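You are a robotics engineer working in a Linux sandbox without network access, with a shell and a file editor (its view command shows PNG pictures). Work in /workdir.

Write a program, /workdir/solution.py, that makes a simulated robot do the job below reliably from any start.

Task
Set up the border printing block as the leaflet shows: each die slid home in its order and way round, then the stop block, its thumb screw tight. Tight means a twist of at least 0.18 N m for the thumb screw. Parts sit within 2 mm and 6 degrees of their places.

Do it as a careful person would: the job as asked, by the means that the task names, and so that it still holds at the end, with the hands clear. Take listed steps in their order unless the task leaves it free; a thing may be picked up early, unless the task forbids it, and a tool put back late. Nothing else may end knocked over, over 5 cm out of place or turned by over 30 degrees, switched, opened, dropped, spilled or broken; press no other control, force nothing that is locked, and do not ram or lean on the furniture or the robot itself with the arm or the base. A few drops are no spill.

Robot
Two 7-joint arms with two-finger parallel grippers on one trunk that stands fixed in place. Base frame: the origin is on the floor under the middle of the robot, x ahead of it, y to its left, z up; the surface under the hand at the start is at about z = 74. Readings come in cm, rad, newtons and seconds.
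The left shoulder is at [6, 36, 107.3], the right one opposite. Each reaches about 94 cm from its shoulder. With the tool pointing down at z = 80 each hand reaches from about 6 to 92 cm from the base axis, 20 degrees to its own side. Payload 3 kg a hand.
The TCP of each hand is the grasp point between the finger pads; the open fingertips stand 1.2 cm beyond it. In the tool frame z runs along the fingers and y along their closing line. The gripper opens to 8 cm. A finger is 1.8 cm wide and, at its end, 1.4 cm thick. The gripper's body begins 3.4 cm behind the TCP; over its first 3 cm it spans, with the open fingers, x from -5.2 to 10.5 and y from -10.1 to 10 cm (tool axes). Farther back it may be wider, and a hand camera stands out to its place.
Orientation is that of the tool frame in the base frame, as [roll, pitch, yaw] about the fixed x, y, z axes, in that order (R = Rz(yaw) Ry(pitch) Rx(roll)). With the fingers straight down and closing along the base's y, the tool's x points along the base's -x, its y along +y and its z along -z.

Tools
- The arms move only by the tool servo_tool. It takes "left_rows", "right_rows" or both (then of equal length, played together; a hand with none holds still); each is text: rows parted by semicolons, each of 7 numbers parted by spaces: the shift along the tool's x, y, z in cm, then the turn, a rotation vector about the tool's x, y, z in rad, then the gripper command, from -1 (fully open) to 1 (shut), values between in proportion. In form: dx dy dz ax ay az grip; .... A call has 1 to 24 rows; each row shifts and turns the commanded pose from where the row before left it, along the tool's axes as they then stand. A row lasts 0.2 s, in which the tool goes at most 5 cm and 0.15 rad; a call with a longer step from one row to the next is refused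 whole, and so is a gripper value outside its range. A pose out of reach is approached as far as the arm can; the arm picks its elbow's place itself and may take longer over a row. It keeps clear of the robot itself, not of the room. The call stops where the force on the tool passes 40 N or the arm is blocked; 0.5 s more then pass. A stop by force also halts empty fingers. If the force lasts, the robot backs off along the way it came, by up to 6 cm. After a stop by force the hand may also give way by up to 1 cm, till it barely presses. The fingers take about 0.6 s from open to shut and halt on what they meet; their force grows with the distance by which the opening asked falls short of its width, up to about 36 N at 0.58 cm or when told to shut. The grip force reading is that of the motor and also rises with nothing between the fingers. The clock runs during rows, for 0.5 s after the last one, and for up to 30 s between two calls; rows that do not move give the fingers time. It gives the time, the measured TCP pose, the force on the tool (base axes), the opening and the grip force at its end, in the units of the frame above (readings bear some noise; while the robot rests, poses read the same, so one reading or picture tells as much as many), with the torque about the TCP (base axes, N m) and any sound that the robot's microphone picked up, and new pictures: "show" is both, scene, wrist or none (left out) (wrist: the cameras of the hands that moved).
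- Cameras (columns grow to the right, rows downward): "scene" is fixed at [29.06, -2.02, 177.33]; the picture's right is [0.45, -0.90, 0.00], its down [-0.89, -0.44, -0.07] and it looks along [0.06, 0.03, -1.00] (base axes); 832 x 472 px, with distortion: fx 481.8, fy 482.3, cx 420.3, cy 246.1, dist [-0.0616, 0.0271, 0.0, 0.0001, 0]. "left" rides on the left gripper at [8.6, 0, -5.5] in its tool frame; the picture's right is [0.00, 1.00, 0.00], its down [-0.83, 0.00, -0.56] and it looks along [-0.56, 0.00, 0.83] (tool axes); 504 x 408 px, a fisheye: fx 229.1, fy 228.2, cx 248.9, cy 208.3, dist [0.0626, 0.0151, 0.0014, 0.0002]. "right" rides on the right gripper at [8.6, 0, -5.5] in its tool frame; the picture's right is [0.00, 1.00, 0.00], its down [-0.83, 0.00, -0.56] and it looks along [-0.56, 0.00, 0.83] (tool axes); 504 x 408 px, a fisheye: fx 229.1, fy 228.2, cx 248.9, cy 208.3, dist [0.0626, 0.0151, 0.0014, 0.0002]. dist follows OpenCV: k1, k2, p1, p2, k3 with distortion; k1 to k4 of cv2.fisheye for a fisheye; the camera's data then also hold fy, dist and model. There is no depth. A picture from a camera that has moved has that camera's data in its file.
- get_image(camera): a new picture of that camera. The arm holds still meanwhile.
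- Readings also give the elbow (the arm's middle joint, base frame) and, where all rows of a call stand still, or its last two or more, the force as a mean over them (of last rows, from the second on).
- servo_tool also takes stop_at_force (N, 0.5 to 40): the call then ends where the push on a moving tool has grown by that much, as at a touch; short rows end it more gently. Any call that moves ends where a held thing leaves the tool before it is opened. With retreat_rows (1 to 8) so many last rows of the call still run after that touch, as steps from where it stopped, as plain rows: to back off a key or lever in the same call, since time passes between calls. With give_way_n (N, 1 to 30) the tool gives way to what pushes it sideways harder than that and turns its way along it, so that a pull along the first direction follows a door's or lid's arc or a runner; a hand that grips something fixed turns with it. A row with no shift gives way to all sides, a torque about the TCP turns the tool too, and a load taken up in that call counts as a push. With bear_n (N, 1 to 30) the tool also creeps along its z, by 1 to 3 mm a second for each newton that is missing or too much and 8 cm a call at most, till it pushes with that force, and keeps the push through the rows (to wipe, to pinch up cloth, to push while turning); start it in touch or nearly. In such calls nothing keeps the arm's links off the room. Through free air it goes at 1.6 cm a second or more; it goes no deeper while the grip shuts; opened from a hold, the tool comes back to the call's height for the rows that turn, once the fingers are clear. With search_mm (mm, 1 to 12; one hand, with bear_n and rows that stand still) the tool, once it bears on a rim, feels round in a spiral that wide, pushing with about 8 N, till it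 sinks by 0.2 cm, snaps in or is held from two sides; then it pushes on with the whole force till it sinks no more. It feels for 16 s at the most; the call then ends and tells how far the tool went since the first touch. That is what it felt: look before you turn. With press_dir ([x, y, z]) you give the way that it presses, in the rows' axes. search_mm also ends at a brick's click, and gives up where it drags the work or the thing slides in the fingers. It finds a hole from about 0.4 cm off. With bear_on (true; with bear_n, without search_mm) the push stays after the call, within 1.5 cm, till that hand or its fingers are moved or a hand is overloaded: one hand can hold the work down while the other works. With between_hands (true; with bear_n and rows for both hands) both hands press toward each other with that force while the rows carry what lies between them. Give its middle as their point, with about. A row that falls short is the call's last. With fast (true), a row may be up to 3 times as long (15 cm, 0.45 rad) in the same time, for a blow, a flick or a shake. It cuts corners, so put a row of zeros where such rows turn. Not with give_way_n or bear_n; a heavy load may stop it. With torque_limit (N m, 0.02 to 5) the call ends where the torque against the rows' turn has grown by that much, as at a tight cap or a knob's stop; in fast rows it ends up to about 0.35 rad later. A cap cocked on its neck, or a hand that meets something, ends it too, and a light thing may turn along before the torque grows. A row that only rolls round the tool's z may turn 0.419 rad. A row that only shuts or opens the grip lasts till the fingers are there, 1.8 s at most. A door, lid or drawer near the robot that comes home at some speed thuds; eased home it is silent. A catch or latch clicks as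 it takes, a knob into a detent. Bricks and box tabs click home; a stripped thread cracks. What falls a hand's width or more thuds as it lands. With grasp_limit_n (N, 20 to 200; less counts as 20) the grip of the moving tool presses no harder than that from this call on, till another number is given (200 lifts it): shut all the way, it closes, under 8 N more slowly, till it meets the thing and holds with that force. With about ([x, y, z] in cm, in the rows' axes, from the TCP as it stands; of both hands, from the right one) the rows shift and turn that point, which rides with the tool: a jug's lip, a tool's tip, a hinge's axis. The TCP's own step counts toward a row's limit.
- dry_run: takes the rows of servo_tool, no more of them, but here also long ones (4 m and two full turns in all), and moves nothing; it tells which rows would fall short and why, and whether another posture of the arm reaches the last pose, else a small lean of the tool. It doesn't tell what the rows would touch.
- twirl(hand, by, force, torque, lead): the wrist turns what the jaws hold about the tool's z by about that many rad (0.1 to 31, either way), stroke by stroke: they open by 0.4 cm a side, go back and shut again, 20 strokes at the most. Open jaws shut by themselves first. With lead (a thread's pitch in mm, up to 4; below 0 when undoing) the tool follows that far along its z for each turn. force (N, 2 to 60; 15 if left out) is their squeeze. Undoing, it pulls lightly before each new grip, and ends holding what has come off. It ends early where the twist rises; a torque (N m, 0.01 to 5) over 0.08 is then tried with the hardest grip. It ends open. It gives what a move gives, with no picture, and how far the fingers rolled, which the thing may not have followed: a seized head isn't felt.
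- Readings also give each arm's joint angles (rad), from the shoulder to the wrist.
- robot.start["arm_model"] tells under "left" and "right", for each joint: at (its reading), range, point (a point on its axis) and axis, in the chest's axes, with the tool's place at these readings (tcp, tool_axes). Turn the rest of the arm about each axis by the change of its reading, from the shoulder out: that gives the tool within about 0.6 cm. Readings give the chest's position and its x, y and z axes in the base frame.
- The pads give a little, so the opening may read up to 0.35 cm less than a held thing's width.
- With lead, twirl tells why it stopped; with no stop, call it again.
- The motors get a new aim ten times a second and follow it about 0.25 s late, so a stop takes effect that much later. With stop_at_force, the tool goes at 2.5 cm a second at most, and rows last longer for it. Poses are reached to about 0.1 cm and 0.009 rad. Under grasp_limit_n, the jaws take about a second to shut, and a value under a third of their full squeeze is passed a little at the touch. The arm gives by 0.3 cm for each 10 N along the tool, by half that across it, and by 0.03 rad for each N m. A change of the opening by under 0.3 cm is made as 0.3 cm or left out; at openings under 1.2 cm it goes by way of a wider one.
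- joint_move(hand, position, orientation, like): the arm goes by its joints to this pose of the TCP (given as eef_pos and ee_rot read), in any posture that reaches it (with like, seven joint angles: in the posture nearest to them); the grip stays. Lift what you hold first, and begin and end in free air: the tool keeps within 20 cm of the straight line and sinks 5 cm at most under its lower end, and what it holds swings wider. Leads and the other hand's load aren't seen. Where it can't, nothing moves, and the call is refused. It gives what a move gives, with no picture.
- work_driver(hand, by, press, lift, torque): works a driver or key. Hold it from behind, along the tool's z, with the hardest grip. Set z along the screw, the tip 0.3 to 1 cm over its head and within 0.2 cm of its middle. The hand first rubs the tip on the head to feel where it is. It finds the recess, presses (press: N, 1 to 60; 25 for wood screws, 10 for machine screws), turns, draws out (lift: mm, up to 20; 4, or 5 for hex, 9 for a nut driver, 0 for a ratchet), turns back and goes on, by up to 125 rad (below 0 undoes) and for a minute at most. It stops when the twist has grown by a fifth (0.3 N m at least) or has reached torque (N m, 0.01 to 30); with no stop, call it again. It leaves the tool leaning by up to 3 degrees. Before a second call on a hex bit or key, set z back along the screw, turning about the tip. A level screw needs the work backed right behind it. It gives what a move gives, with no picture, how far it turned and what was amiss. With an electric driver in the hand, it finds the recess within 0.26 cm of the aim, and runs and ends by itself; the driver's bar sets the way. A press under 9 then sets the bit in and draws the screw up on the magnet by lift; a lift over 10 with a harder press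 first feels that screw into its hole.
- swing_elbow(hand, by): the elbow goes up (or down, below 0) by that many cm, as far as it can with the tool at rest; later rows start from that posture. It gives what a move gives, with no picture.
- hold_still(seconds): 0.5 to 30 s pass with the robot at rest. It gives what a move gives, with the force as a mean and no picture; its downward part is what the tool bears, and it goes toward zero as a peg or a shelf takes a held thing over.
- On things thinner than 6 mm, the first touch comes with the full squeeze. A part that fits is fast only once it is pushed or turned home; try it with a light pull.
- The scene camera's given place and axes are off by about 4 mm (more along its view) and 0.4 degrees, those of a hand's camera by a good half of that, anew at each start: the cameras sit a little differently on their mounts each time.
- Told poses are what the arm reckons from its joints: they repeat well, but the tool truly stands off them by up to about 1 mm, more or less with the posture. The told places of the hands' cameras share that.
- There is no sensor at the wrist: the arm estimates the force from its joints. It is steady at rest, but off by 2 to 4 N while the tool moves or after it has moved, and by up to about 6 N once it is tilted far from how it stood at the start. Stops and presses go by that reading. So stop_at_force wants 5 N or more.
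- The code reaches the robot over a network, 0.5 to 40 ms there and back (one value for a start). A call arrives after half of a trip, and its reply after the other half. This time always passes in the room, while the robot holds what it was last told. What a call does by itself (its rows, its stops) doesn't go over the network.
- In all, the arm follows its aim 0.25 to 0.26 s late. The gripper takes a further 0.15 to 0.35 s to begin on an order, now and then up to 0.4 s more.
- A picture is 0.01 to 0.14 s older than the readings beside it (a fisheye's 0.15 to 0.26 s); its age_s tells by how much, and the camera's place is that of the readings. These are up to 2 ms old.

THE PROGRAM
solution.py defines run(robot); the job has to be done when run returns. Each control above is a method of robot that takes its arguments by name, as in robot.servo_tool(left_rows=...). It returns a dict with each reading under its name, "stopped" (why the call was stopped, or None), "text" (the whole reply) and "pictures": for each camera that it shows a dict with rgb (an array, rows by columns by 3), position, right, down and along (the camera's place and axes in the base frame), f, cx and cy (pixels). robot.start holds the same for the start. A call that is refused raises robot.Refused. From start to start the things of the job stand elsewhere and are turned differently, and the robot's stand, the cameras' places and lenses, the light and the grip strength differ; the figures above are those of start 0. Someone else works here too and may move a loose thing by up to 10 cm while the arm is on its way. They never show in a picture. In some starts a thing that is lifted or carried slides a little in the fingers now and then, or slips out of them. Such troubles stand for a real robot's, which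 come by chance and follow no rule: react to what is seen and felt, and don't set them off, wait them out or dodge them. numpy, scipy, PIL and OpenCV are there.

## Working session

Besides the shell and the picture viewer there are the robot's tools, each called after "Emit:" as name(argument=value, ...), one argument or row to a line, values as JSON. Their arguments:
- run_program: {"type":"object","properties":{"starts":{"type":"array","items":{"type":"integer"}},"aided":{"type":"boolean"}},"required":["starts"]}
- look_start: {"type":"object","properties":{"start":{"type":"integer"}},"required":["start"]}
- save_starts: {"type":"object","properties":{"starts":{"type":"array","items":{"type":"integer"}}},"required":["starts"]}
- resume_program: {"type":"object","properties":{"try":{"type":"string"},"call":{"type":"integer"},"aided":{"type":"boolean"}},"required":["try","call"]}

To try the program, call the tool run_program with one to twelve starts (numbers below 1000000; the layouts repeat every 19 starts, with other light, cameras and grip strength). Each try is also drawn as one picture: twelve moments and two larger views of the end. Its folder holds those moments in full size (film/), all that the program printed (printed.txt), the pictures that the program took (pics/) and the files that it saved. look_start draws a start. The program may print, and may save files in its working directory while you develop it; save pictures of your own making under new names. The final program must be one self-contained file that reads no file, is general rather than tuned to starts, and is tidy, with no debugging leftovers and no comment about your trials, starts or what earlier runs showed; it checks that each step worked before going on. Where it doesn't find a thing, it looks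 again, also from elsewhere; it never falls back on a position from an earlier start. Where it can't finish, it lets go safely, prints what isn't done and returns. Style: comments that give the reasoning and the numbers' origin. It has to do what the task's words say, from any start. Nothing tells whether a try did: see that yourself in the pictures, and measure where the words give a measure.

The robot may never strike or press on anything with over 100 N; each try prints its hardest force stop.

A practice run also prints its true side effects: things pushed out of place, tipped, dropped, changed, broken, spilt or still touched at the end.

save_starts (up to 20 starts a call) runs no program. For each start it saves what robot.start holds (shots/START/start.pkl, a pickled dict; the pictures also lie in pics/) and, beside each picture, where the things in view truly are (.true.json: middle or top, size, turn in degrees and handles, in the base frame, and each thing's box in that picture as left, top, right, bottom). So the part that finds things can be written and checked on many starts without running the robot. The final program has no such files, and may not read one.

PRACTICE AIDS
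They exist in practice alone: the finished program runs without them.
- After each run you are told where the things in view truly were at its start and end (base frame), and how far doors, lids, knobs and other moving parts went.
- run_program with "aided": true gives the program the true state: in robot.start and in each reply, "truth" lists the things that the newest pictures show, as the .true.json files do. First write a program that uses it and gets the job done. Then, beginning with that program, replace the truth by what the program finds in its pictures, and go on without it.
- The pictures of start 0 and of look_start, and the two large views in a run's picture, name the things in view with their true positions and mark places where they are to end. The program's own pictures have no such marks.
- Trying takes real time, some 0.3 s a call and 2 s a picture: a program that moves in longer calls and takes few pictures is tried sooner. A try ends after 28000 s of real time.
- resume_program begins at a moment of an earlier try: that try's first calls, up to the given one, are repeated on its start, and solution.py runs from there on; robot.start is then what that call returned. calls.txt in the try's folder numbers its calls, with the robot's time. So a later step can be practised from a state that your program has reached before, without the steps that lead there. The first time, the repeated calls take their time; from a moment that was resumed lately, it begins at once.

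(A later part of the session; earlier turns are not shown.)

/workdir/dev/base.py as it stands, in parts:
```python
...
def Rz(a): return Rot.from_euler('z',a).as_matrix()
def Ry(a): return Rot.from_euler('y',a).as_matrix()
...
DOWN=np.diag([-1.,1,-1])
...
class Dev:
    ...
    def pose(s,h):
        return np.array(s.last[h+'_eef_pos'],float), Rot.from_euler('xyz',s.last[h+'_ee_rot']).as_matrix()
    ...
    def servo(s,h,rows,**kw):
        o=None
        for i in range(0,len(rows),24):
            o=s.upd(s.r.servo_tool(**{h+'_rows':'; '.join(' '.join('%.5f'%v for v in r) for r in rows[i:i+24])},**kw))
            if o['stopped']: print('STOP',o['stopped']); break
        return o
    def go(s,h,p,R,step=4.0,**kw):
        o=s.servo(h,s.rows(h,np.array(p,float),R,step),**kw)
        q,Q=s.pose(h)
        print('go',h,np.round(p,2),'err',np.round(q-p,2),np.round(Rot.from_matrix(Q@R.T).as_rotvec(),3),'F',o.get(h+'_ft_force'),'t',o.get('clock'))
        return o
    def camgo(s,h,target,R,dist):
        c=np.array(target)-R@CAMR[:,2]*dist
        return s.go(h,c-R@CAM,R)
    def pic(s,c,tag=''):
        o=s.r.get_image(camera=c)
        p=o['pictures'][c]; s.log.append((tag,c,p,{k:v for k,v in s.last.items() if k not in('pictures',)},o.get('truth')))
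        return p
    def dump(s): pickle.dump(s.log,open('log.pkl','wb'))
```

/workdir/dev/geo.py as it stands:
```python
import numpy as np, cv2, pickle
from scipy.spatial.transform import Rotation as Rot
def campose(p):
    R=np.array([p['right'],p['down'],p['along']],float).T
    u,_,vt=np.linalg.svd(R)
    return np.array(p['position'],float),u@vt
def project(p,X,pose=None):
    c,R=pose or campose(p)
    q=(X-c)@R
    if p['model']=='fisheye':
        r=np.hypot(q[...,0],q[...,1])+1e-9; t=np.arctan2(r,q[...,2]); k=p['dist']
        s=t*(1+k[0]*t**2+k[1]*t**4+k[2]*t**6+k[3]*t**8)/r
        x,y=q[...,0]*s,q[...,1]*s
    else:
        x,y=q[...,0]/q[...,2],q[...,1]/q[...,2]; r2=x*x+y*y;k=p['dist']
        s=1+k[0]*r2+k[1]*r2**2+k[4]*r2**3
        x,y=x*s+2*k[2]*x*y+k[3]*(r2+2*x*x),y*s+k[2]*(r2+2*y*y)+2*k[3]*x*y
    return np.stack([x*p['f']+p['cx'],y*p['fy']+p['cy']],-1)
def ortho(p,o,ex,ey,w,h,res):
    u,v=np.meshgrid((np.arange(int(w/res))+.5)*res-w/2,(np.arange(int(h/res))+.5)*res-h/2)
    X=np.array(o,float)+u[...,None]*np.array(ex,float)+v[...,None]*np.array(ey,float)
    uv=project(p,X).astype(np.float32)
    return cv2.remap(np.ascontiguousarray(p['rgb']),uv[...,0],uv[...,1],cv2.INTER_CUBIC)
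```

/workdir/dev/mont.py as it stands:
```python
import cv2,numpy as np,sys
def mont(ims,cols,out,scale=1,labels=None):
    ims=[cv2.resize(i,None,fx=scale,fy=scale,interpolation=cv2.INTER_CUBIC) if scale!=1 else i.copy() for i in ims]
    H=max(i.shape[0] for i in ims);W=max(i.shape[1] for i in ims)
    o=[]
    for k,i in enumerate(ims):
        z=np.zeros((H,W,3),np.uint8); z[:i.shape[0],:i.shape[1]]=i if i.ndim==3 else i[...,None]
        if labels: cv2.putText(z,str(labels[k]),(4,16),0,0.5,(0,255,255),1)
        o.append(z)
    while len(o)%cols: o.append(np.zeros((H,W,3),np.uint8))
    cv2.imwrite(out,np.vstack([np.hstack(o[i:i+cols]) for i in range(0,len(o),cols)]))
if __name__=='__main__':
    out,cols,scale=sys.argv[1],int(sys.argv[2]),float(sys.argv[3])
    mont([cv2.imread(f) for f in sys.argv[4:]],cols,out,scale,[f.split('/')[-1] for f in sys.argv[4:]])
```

View /workdir/pics/a.png

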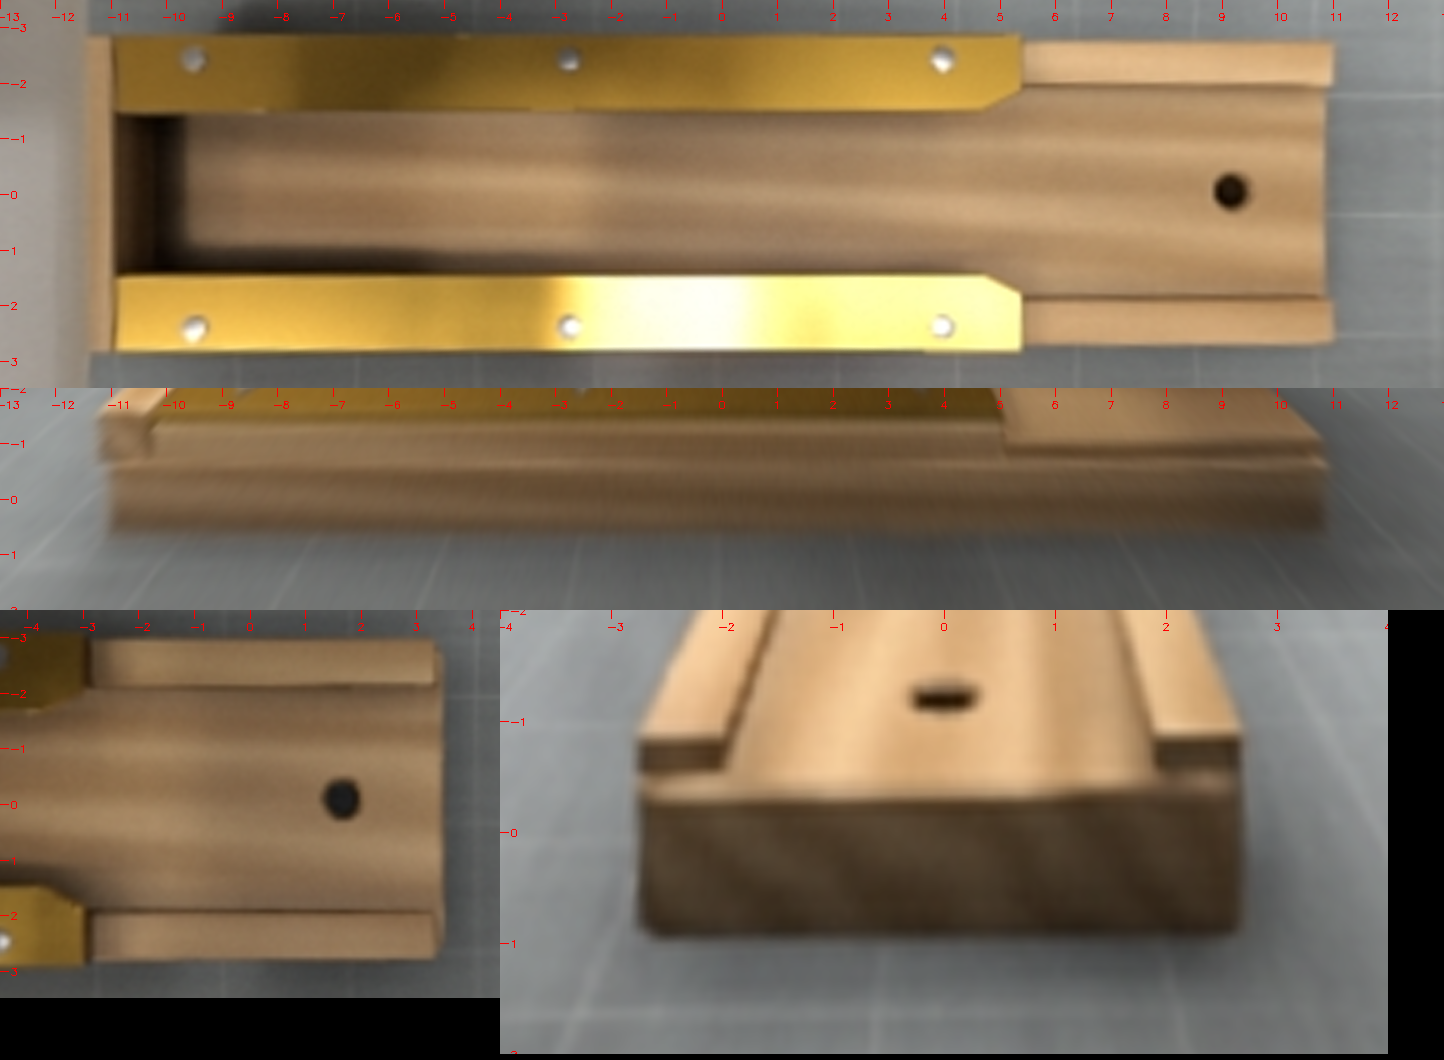

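View /workdir/pics/b.png

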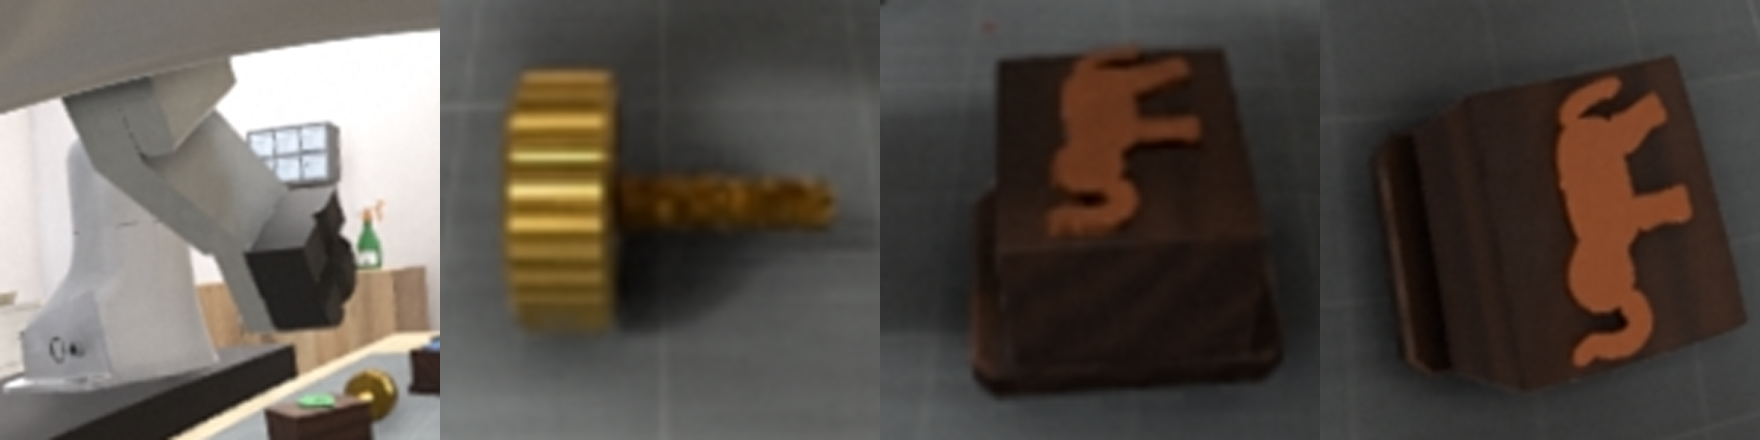

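```bash
cd /workdir; cat > dev/fit0.py <<'EOF'
# development only: parametric edge fit, to measure the parts
import numpy as np, cv2, pickle
from scipy.spatial.transform import Rotation as Rot
from geo import *
def unit(v): return v/(np.linalg.norm(v,axis=-1,keepdims=True)+1e-12)
class M:
    def __init__(s): s.solids=[]; s.P=[];s.T=[];s.A=[];s.B=[];s.S=[]
    def edge(s,a,b,n1,n2,n,smooth=False):
        a,b=np.array(a,float),np.array(b,float)
        for t in (np.arange(n)+.5)/n*.9+.05:
            s.P.append(a+(b-a)*t); s.T.append(unit(b-a)); s.A.append(n1); s.B.append(n2); s.S.append(smooth)
    def prism(s,xy,z0,z1,ns,nz,smooth=False,top=True,bot=True):
        xy=np.array(xy,float); k=len(xy); d=np.roll(xy,-1,0)-xy
        N=unit(np.c_[d[:,1],-d[:,0],np.zeros(k)]); up=np.array([0,0,1.])
        s.solids.append((np.vstack([N,up,-up]),np.r_[(N[:,:2]*xy).sum(1),z1,-z0]))
        for i in range(k):
            j=(i+1)%k; n=ns[i%len(ns)]
            if top: s.edge([*xy[i],z1],[*xy[j],z1],N[i],up,n)
            if bot: s.edge([*xy[i],z0],[*xy[j],z0],N[i],-up,n)
            s.edge([*xy[j],z0],[*xy[j],z1],N[i],N[j],nz,smooth)
    def box(s,x0,x1,y0,y1,z0,z1,ns,nz,**k): s.prism([(x0,y0),(x1,y0),(x1,y1),(x0,y1)],z0,z1,ns,nz,**k)
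    def ring(s,c,r,n=12):
        up=np.array([0,0,1.])
        for a in np.arange(n)*2*np.pi/n:
            s.P.append(np.array(c)+r*np.array([np.cos(a),np.sin(a),0])); s.T.append(np.array([-np.sin(a),np.cos(a),0])); s.A.append(up); s.B.append(up); s.S.append(False)
    def done(s):
        for k in 'PTABS': setattr(s,k,np.array(getattr(s,k)))
        return s
    def visible(s,c):
        v=c-s.P; a=(s.A*v).sum(1)>0; b=(s.B*v).sum(1)>0
        ok=np.where(s.S,a!=b,a|b)
        o=s.P+unit(v)*.06
        for N,d in s.solids:
            f0=o@N.T-d+.015; df=v@N.T
            with np.errstate(all='ignore'): t=-f0/df
            lo=np.where(df<0,t,0).max(1).clip(0); hi=np.where(df>0,t,1).min(1).clip(None,1)
            ok&=~(lo<hi)
        return ok
def circ(r,n=32): return [(r*np.cos(a),r*np.sin(a)) for a in np.arange(n)*2*np.pi/n]
def holder(d):
    m=M(); W=d['W']
    m.box(d['x0'],d['x1'],-W,W,0,d['floor'],(40,12),3)
    m.box(d['x0'],d['xe'],-W,W,d['floor'],d['top'],(2,12),3,bot=False)
    for s in (1,-1):
        y=sorted((s*d['ch'],s*W))
        m.box(d['xl'],d['xw'],*y,d['floor'],d['low'],(14,2),1,bot=True)
        m.box(d['xe'],d['xl'],*y,d['floor'],d['lip0'],(0,0),1,bot=False,top=False)
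        q=[(d['xe'],d['gap']),(d['xc'],d['gap']),(d['xl'],d['yc']),(d['xl'],W),(d['xe'],W)]
        ns=[30,3,3,30,3]
        if s<0: q=[(x,-y) for x,y in q][::-1]; ns=[30,3,3,30,3]
        m.prism(q,d['lip0'],d['lip1'],ns,0,bot=False)
        for x in ('r1','r2','r3'): m.ring([d[x],s*d['ry'],d['lip1']+.03],d['rr'],8)
    m.ring([d['hole'],0,d['floor']],d['hr'],16)
    return m.done()
HOLDER=dict(W=2.8,x0=-11.6,x1=11.6,floor=1.2,xe=-10.6,top=2.4,ch=1.97,xl=5.3,xw=11.5,low=1.5,lip0=1.8,lip1=2.0,gap=1.45,xc=4.6,yc=1.8,r1=-9.3,r2=-2.7,r3=3.9,ry=2.4,rr=.2,hole=9.7,hr=.33)
def die(d):
    m=M(); a=d['L']; f=d['F']; c=d['c']
    m.box(-a,a,-d['W'],d['W'],d['fz'],d['H'],(10,10),7,bot=False)
    a=d['LF']
    m.prism([(-a+c,-f),(a-c,-f),(a,-f+c),(a,f-c),(a-c,f),(-a+c,f),(-a,f-c),(-a,-f+c)],0,d['fz'],(8,1,8,1),1)
    return m.done()
DIE=dict(L=1.6,W=1.4,H=2.8,F=1.9,LF=1.6,c=.2,fz=.5)
def stop(d):
    m=M(); m.box(-d['L'],d['L'],-d['W'],d['W'],-d['H'],d['H'],(16,12),4); m.ring([d['hole'],0,d['H']],d['hr'],16); return m.done()
STOP=dict(L=2.9,W=1.9,H=.75,hole=1.2,hr=.35)
def screw(d):
    m=M(); m.prism(circ(d['R']),d['neck'],d['top'],(1,),5,True); m.prism(circ(d['r'],16),d['tip'],d['neck'],(1,),10,True,top=False); return m.done()
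SCREW=dict(R=1.3,neck=.6,top=1.6,tip=-1.6,r=.25)
def rest(d):
    m=M(); m.prism(circ(d['R']),0,d['H'],(1,),5,True); m.ring([0,0,d['H']],d['hr']); return m.done()
REST=dict(R=2.4,H=1.8,hr=.35)
def handmask():
    m=np.zeros((408,504),np.uint8); cv2.circle(m,(249,208),270,1,-1)
    for s in (1,-1):
        cv2.fillPoly(m,[np.array([(252+s*x,y) for x,y in [(0,370),(70,368),(128,358),(122,330),(72,322),(70,268),(118,266),(178,335),(260,325),(260,408),(0,408)]])],0)
    return m
HM=handmask()
def search(im,uv,n,k):
    o=np.arange(-k-1,k+1.01,.5); t=np.c_[-n[:,1],n[:,0]]
    pr=0
    for s in (-1,0,1):
        q=(uv[:,None]+o[None,:,None]*n[:,None]+s*t[:,None]).astype(np.float32)
        pr=pr+cv2.remap(im,q[...,0],q[...,1],cv2.INTER_CUBIC)/3
    g=np.linalg.norm(pr[:,2:]-pr[:,:-2],axis=2); o=o[1:-1]
    pk=(g[:,1:-1]>=g[:,2:])&(g[:,1:-1]>g[:,:-2])
    sc=np.where(pk,g[:,1:-1]*np.exp(-.5*(o[1:-1]/(.7*k))**2),0)
    j=sc.argmax(1)+1; r=np.arange(len(uv)); a,b,c=g[r,j-1],g[r,j],g[r,j+1]
    off=o[j]+.5*np.clip(.5*(a-c)/(a-2*b+c-1e-9),-.5,.5)
    return off,np.where(sc.max(1)>0,b,0)
def bundle(pics,objs,dims,free,ks=(6,5,4,3,2,2,1.5,1.5),pv=(.04,.001),draw=None):
    # objs: list of [builder,dimkey,pos,R,sig(6)]
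    cams=sorted({c for c,_ in pics})
    x=np.zeros(6*len(cams)+6*len(pics)+6*len(objs)+len(free))
    sig=np.r_[np.tile([.25]*3+[.004]*3,len(cams)),np.tile([pv[0]]*3+[pv[1]]*3,len(pics)),np.concatenate([o[4] for o in objs]),[.15]*len(free)]
    iv=6*len(cams); io=iv+6*len(pics); idm=io+6*len(objs)
    ims=[p['rgb'].astype(np.float32) for _,p in pics]
    def models(x):
        D={k:dict(v) for k,v in dims.items()}
        for j,(a,b) in enumerate(free): D[a][b]+=x[idm+j]
        return D
    def cam(x,i):
        c,R=campose(pics[i][1]); k=6*cams.index(pics[i][0]); e=x[k:k+6]+x[iv+6*i:iv+6*i+6]
        return c+R@e[:3],R@Rot.from_rotvec(e[3:]).as_matrix()
    def obj(x,j):
        e=x[io+6*j:io+6*j+6]; return objs[j][2]+e[:3],Rot.from_rotvec(e[3:]).as_matrix()@objs[j][3]
    for it,k in enumerate(ks):
        H=np.diag(1/sig**2); b=-x/sig**2; D=models(x); allr=[]
        MM={o[1]:o[0](D[o[1]]) for o in objs}; dM={}
        for j,(a,nm) in enumerate(free):
            d=dict(D[a]); d[nm]+=1e-3; f=[o[0] for o in objs if o[1]==a][0]; dM[j]=(f(d).P-MM[a].P)/1e-3
        outs=[]
        for i,(cn,p) in enumerate(pics):
            c,R=cam(x,i); vis=cv2.resize(np.ascontiguousarray(p['rgb'][...,::-1]),None,fx=3,fy=3,interpolation=cv2.INTER_CUBIC)
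            for j,o in enumerate(objs):
                m=MM[o[1]]; t,Q=obj(x,j)
                if np.linalg.norm(t-c)>(26 if o[1]=='holder' else 20): continue
                ok=m.visible((c-t)@Q); X=m.P@Q.T+t; uv=project(p,X,(c,R))
                ok&=(uv[:,0]>4)&(uv[:,0]<499)&(uv[:,1]>4)&(uv[:,1]<403)
                ok[ok]&=HM[uv[ok,1].astype(int),uv[ok,0].astype(int)]>0
                if ok.sum()<10: continue
                X=X[ok];uv=uv[ok]
                J=np.stack([(project(p,X+e*1e-3,(c,R))-uv)/1e-3 for e in np.eye(3)],-1)
                tg=unit(np.einsum('nij,nj->ni',J,m.T[ok]@Q.T)); n=np.c_[-tg[:,1],tg[:,0]]
                off,g=search(ims[i],uv,n,k); G=np.einsum('ni,nij->nj',n,J)
                w=(g/(g+15))**2*(g>4)/(1+(off/(.35*k))**2)/.6**2
                A=np.zeros((len(X),len(x)))
                cj=np.c_[-G@R,-np.cross(X-c,G)@R]; kk=6*cams.index(cn)
                A[:,kk:kk+6]=cj; A[:,iv+6*i:iv+6*i+6]=cj
                A[:,io+6*j:io+6*j+6]=np.c_[G,np.cross(X-t,G)]
                for q,(a,nm) in enumerate(free):
                    if a==o[1]: A[:,idm+q]=((dM[q][ok]@Q.T)*G).sum(1)
                H+=A.T@(A*w[:,None]); b+=A.T@(w*off); allr.append(off[g>10])
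                for u in uv: cv2.circle(vis,(int((u[0]*3+1)*16),int((u[1]*3+1)*16)),14,(0,255,0),-1,cv2.LINE_AA,4)
            outs.append(vis)
        x+=np.linalg.solve(H,b); r=np.concatenate(allr)
    sd=np.sqrt(np.diag(np.linalg.inv(H))); print('n',len(r),'med',np.median(abs(r)))
    for k,c in enumerate(cams): print(c,x[6*k:6*k+6].round(4),sd[6*k:6*k+6].round(4))
    print('views',x[iv:io].reshape(-1,6).std(0).round(4))
    for j,o in enumerate(objs):
        t,Q=obj(x,j); print(o[1],t.round(2),Rot.from_matrix(Q).as_euler('ZYX',degrees=True).round(1))
    D=models(x)
    for a in D: print(a,{k:round(float(v),3) for k,v in D[a].items()})
    return D,outs,[cam(x,i) for i in range(len(pics))],[obj(x,j) for j in range(len(objs))]
EOF
cat > dev/meas1.py <<'EOF'
from fit0 import *
from mont import mont
L=pickle.load(open('../runs/003_start0/log.pkl','rb'))
pics=[(l[1],l[2]) for l in L[11:]]
def RZ(a): return Rot.from_euler('z',a,degrees=True).as_matrix()
flat=[.04,.04,.02,.001,.001,.01]
objs=[[holder,'holder',np.array([49.5,1,74.8]),RZ(-90),[.03,.03,.02,.001,.001,.002]]]
for p,y in [((48.3,-21.5),141),((40.9,16.7),-114),((39.7,-26.4),4),((39.2,1.3),-129),((48,25.8),96)]:
    objs.append([die,'die',np.array([*p,74.8]),RZ(y),flat])
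objs.append([screw,'screw',np.array([38.6,8.4,76.1]),Rot.from_euler('x',-90,degrees=True).as_matrix(),[.05]*3+[.05]*3])
objs.append([rest,'rest',np.array([39.5,29,74.8]),np.eye(3),flat])
objs.append([stop,'stop',np.array([63.3,-25,75.5]),Rot.from_euler('y',15,degrees=True).as_matrix()@RZ(-121),[.05]*3+[.1]*3])
dims=dict(holder=HOLDER,die=DIE,screw=SCREW,rest=REST,stop=STOP)
D,outs,C,O=bundle(pics,objs,dims,[(a,b) for a in dims for b in dims[a]],ks=(8,7,6,5,4,3,3,2,2,1.5,1.5))
pickle.dump((pics,C,O),open('b0.pkl','wb'))
mont([outs[4][100:900,400:1100],outs[6][500:1200,400:1100],outs[16][150:900,100:900],outs[12][400:1100,0:900]],2,'../pics/a.png')
EOF
cd dev; time python3 meas1.py
```

```text
n 8040 med 0.34520259499549866
left [ 0.3292  0.0711 -0.2392 -0.0023  0.002   0.001 ] [0.0351 0.0361 0.0299 0.002  0.0016 0.0011]
right [ 0.0059 -0.1794 -0.0316  0.0007  0.0059  0.0022] [0.0144 0.0144 0.0159 0.0006 0.0005 0.0006]
views [0.0714 0.0558 0.0821 0.001  0.0008 0.0006]
holder [49.5   0.98 74.8 ] [-90.    0.1  -0.1]
die [ 48.3  -21.54  74.78] [140.6   0.   -0. ]
die [40.9  16.7  74.84] [-114.   -0.    0.]
die [ 39.69 -26.42  74.8 ] [ 4. -0. -0.]
die [39.21  1.28 74.84] [-129.   -0.    0.]
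die [48.04 25.79 74.82] [95.9  0.   0. ]
screw [38.58  8.4  76.04] [ -1.3  -0.8 -90.1]
rest [39.54 29.01 74.8 ] [ 0. -0. -0.]
stop [ 63.29 -24.99  75.48] [-121.1   -7.6  -11.3]
holder {'W': 2.81, 'x0': -11.571, 'x1': 11.539, 'floor': 1.367, 'xe': -10.608, 'top': 2.32, 'ch': 2.032, 'xl': 5.414, 'xw': 11.359, 'low': 1.659, 'lip0': 1.8, 'lip1': 2.166, 'gap': 1.447, 'xc': 4.674, 'yc': 1.788, 'r1': -9.177, 'r2': -2.609, 'r3': 4.021, 'ry': 2.44, 'rr': 0.048, 'hole': 9.76, 'hr': 0.319}
die {'L': 1.583, 'W': 1.378, 'H': 2.636, 'F': 1.909, 'LF': 1.6, 'c': 0.255, 'fz': 0.021}
screw {'R': 1.308, 'neck': 0.641, 'top': 1.525, 'tip': -1.552, 'r': 0.277}
rest {'R': 2.401, 'H': 1.705, 'hr': 0.348}
stop {'L': 2.916, 'W': 1.871, 'H': 0.669, 'hole': 1.415, 'hr': 0.337}
real	0m10.177s
user	0m14.306s
sys	0m0.883s
```

View /workdir/pics/a.png

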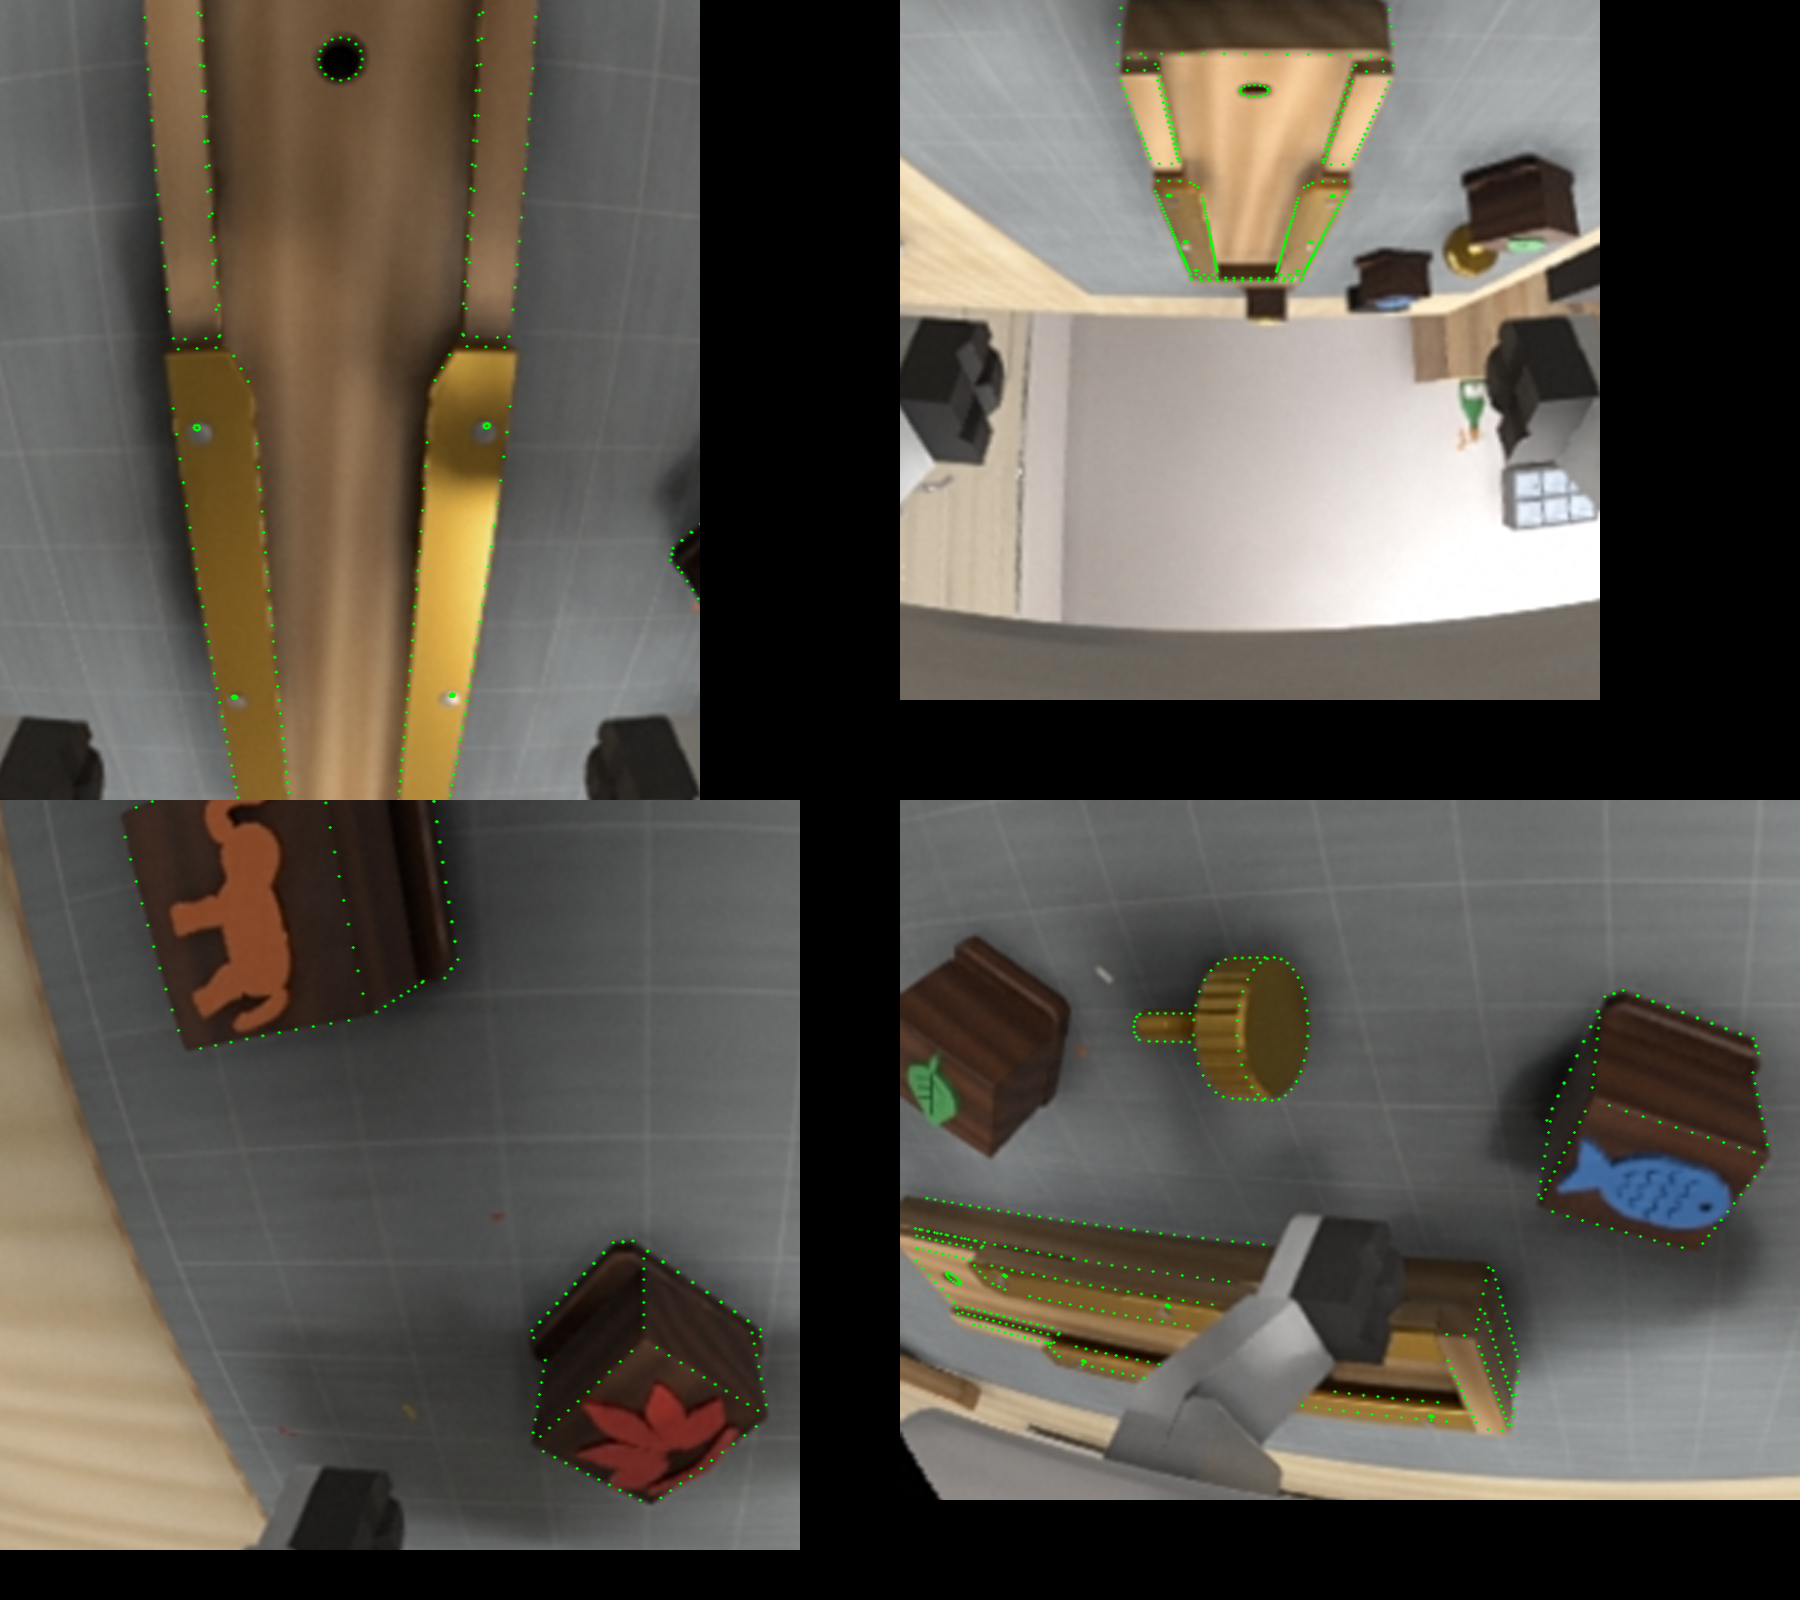

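```bash
cd /workdir; cat > dev/ex2.py <<'EOF'
def run(robot):
    d=Dev(robot)
    def still(h,n=2,**k): return d.servo(h,[[0]*6+[d.grip[h]]]*n,**k)
    def rep(h,tag):
        p,R=d.pose(h); L=d.last
        print(tag,p.round(2),Rot.from_matrix(R@DOWN.T).as_rotvec().round(3),'F',L[h+'_ft_force'],'T',L[h+'_torque'],'w',L[h+'_width'],L[h+'_grip_force'],'t',L['clock'],L['stopped'])
    def T(a): return Rz(np.radians(a))@DOWN
    h='right'
    d.go('left',[45,35,100],DOWN)
    d.go(h,[48.3,-21.5,86],T(141-180)); rep(h,'a')
    for i in range(3): still(h); rep(h,'still')
    for dx in (.02,.02,.05,.05,-.05,-.05,.1,.1,-.1,-.1):
        d.servo(h,[[0,dx,0,0,0,0,-1]]); rep(h,'dy %.2f'%dx)
    for i in range(3):
        d.go(h,[48.3,-21.5,86],T(141-180))
    print(robot.dry_run(right_rows='0 0 5 0 0 0 -1; 0 0 0 0 0 3 -1; 0 0 0 0 0 -6 -1; 0 0 0 0 0 3 -1; -60 0 0 0 0 0 -1'))
    d.go(h,[48.3,-21.5,77.5],T(141-180),step=2); still(h); d.pic(h,'pregrasp')
    d.grip[h]=1; o=still(h,1); rep(h,'closed'); print(o['text'])
    still(h); rep(h,'closed'); d.pic(h,'grasp')
    d.go(h,[48.3,-21.5,86],T(141-180)); 
    d.go(h,[49.5,-6,90],T(-90)); still(h); d.pic(h,'held')
    # side views by the left camera
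    Rl=Rz(-np.pi/2)@Ry(-0.95)@DOWN
    d.camgo('left',[49.5,-6,89],Rl,24); still('left'); d.pic('left','side')
    d.camgo('left',[49.5,-6,89],Rl,19); still('left'); d.pic('left','side')
    d.go(h,[49.5,-6,90],T(-180)); still(h); d.pic('left','side')
    d.go('left',[45,35,100],DOWN)
    d.go(h,[49.5,-7,81],T(-90)); still(h); d.pic(h,'above bay')
    d.go(h,[49.5,-7,79.6],T(-90)); still(h); d.pic(h,'above bay'); rep(h,'above')
    o=d.servo(h,[[0,0,.2,0,0,0,1]]*8,stop_at_force=6); rep(h,'touch'); print(o['text'][:300])
    still(h); rep(h,'still'); d.pic(h,'in bay')
    for i in range(4):
        o=d.servo(h,[[1,0,0,0,0,0,1]]*5,stop_at_force=12); rep(h,'slide')
        if o['stopped']: break
    still(h); rep(h,'still'); d.pic(h,'home')
    for i in range(4):
        o=d.servo(h,[[.1,0,0,0,0,0,1]]*1); rep(h,'push')
    o=d.servo(h,[[-.4,0,0,0,0,0,1]]*1); rep(h,'back')
    d.grip[h]=-.3; still(h,1); rep(h,'open')
    d.go(h,d.pose(h)[0]+[0,0,4],T(-90)); d.grip[h]=-1; still(h,1); still(h); d.pic(h,'after')
    d.go(h,[49.5,-6,90],T(-90))
    for g in (-.5,0,.5,1):
        d.grip[h]=g; still(h,1); still(h); rep(h,'g%.1f'%g); d.pic(h,'fingers')
    d.grip[h]=0
    d.go(h,[49.5,-6,90],T(-90))
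    d.camgo('left',[49.5,-6,90],Rl,17); still('left'); d.pic('left','pads')
    d.go(h,[49.5,-6,90],T(-140)); still(h); d.pic('left','pads')
    d.go(h,[49.5,-6,90],T(-180)); still(h); d.pic('left','pads')
    d.dump()
EOF
cat dev/base.py dev/ex2.py > solution.py
```

```text
(no output)
```

Emit:
run_program(
  starts=[0],
)

```text
start 0: the program ran to its end; ended at 81 s after 87 calls; force stops 0; side effects: none; picture: runs/004_start0/film.png
truly, at the start (base frame, cm): lotus die middle [48.3, -21.5, 76.2], turned 141.0 degrees; fish die middle [40.9, 16.7, 76.2], turned -114.0 degrees; elephant die middle [39.7, -26.4, 76.2], turned 4.0 degrees; leaf die middle [39.2, 1.3, 76.2], turned -129.0 degrees; sun die middle [48.0, 25.8, 76.2], turned 96.0 degrees; stop block middle [63.3, -25.0, 75.5], turned -121.0 degrees; thumb screw middle [38.6, 8.4, 76.1], turned -86.0 degrees; printing block leaflet middle [80.4, -2.1, 87.3], turned -93.0 degrees; die holder middle [49.5, 1.0, 76.0], turned -90.0 degrees; grey project board middle [46.5, 1.0, 74.4], turned -90.0 degrees; screw rest middle [39.5, 29.0, 75.7], turned -90.0 degrees
truly, at the end (base frame, cm): lotus die middle [49.6, 13.1, 77.6], turned 89.0 degrees; fish die middle [40.9, 16.7, 76.2], turned -114.0 degrees; elephant die middle [39.7, -26.4, 76.2], turned 4.0 degrees; leaf die middle [39.2, 1.3, 76.2], turned -129.0 degrees; stop block middle [63.4, -25.0, 75.5], turned -121.0 degrees; thumb screw middle [38.8, 8.4, 76.1], turned -1.0 degrees; grey project board middle [46.5, 1.0, 74.4], turned -90.0 degrees; die holder middle [49.5, 4.4, 76.0], turned -90.0 degrees; printing block leaflet middle [80.4, -2.1, 87.3], turned -93.0 degrees; screw rest middle [39.5,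 29.0, 75.7], turned -90.0 degrees
[49.5  -2.04 78.86] [ 2.000e-03  1.000e-03 -1.568e+00] F [0.0, 0.4, 0.0] T [-0.15, -0.01, -0.01] w 2.74 36.1 t 46.5 None
slide [49.52  3.01 78.85] [ 2.000e-03  1.000e-03 -1.568e+00] F [-1.6, 0.3, -0.2] T [-0.07, -0.11, 0.03] w 2.74 36.3 t 49.0 None
slide [49.51  7.94 78.86] [ 1.000e-03  2.000e-03 -1.569e+00] F [-1.3, 0.3, 0.1] T [-0.15, -0.24, 0.08] w 2.74 36.0 t 51.5 None
slide [49.55 13.01 78.86] [ 2.000e-03  1.000e-03 -1.567e+00] F [-2.1, -0.3, -0.6] T [-0.02, -0.26, 0.02] w 2.74 36.2 t 54.0 None
still [49.56 12.98 78.86] [ 2.000e-03  1.000e-03 -1.567e+00] F [-2.1, -0.1, -0.7] T [-0.01, -0.27, 0.03] w 2.74 36.2 t 54.9 None
push [49.51 13.08 78.88] [-1.000e-03  1.000e-03 -1.567e+00] F [-1.9, -0.9, -0.7] T [-0.02, -0.21, 0.07] w 2.74 35.7 t 55.6 None
push [49.56 13.19 78.86] [ 0.    -0.    -1.569] F [-1.1, -1.3, -0.9] T [-0.04, -0.16, 0.05] w 2.74 35.5 t 56.3 None
push [49.52 13.26 78.88] [ 2.000e-03  1.000e-03 -1.568e+00] F [-1.4, -1.4, -1.0] T [-0.01, -0.18, 0.03] w 2.74 35.7 t 57.0 None
push [49.58 13.42 78.86] [ 1.000e-03  2.000e-03 -1.569e+00] F [-2.4, -0.8, -0.2] T [-0.05, -0.18, -0.02] w 2.74 36.2 t 57.7 None
back [49.56 13.02 78.9 ] [ 2.000e-03  1.000e-03 -1.568e+00] F [-0.7, 0.5, -0.9] T [-0.16, 0.04, 0.01] w 2.74 36.6 t 58.4 None
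open [49.56 13.02 78.91] [ 1.000e-03  2.000e-03 -1.576e+00] F [-0.9, 0.9, -0.7] T [-0.18, 0.06, -0.02] w 5.24 0.1 t 59.5 None
go right [49.56 13.02 82.91] err [ 0.04  0.   -0.06] [-0.005 -0.     0.002] F [-1.7, 1.3, -1.2] t 60.2
go right [49.5 -6.  90. ] err [ 0.02 -0.03 -0.06] [ 0.005 -0.002  0.005] F [-1.1, 1.3, -1.0] t 63.9
g-0.5 [49.53 -6.02 89.93] [ 4.000e-03  1.000e-03 -1.566e+00] F [-1.0, 0.8, -1.3] T [-0.02, -0.03, -0.06] w 5.99 0.0 t 65.9 None
g0.0 [49.53 -6.02 89.93] [ 4.000e-03  1.000e-03 -1.566e+00] F [-1.0, 0.8, -1.4] T [-0.01, -0.04, -0.05] w 4.0 0.1 t 68.0 None
g0.5 [49.53 -6.02 89.93] [ 4.000e-03  1.000e-03 -1.566e+00] F [-1.0, 0.8, -1.4] T [-0.01, -0.04, -0.06] w 2.0 0.0 t 69.8 None
g1.0 [49.53 -6.02 89.93] [ 4.000e-03  1.000e-03 -1.566e+00] F [-1.0, 0.8, -1.3] T [-0.01, -0.04, -0.06] w 0.0 28.1 t 71.6 None
go right [49.5 -6.  90. ] err [ 0.02 -0.01  0.03] [ 0.003 -0.002 -0.004] F [-1.1, 0.5, -0.8] t 72.8
go left [49.5   1.52 94.21] err [0.08 0.46 0.12] [ 0.001 -0.005 -0.004] F [-3.0, 13.8, 6.8] t 75.9
go right [49.5 -6.  90. ] err [-0.84  0.57 -0.23] [-0.013 -0.023  0.328] F [-28.0, -1.1, -5.0] t 78.5
go right [49.5 -6.  90. ] err [-0.83  0.56 -0.26] [-0.025 -0.023  1.026] F [-28.3, -1.1, -4.4] t 80.2
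```

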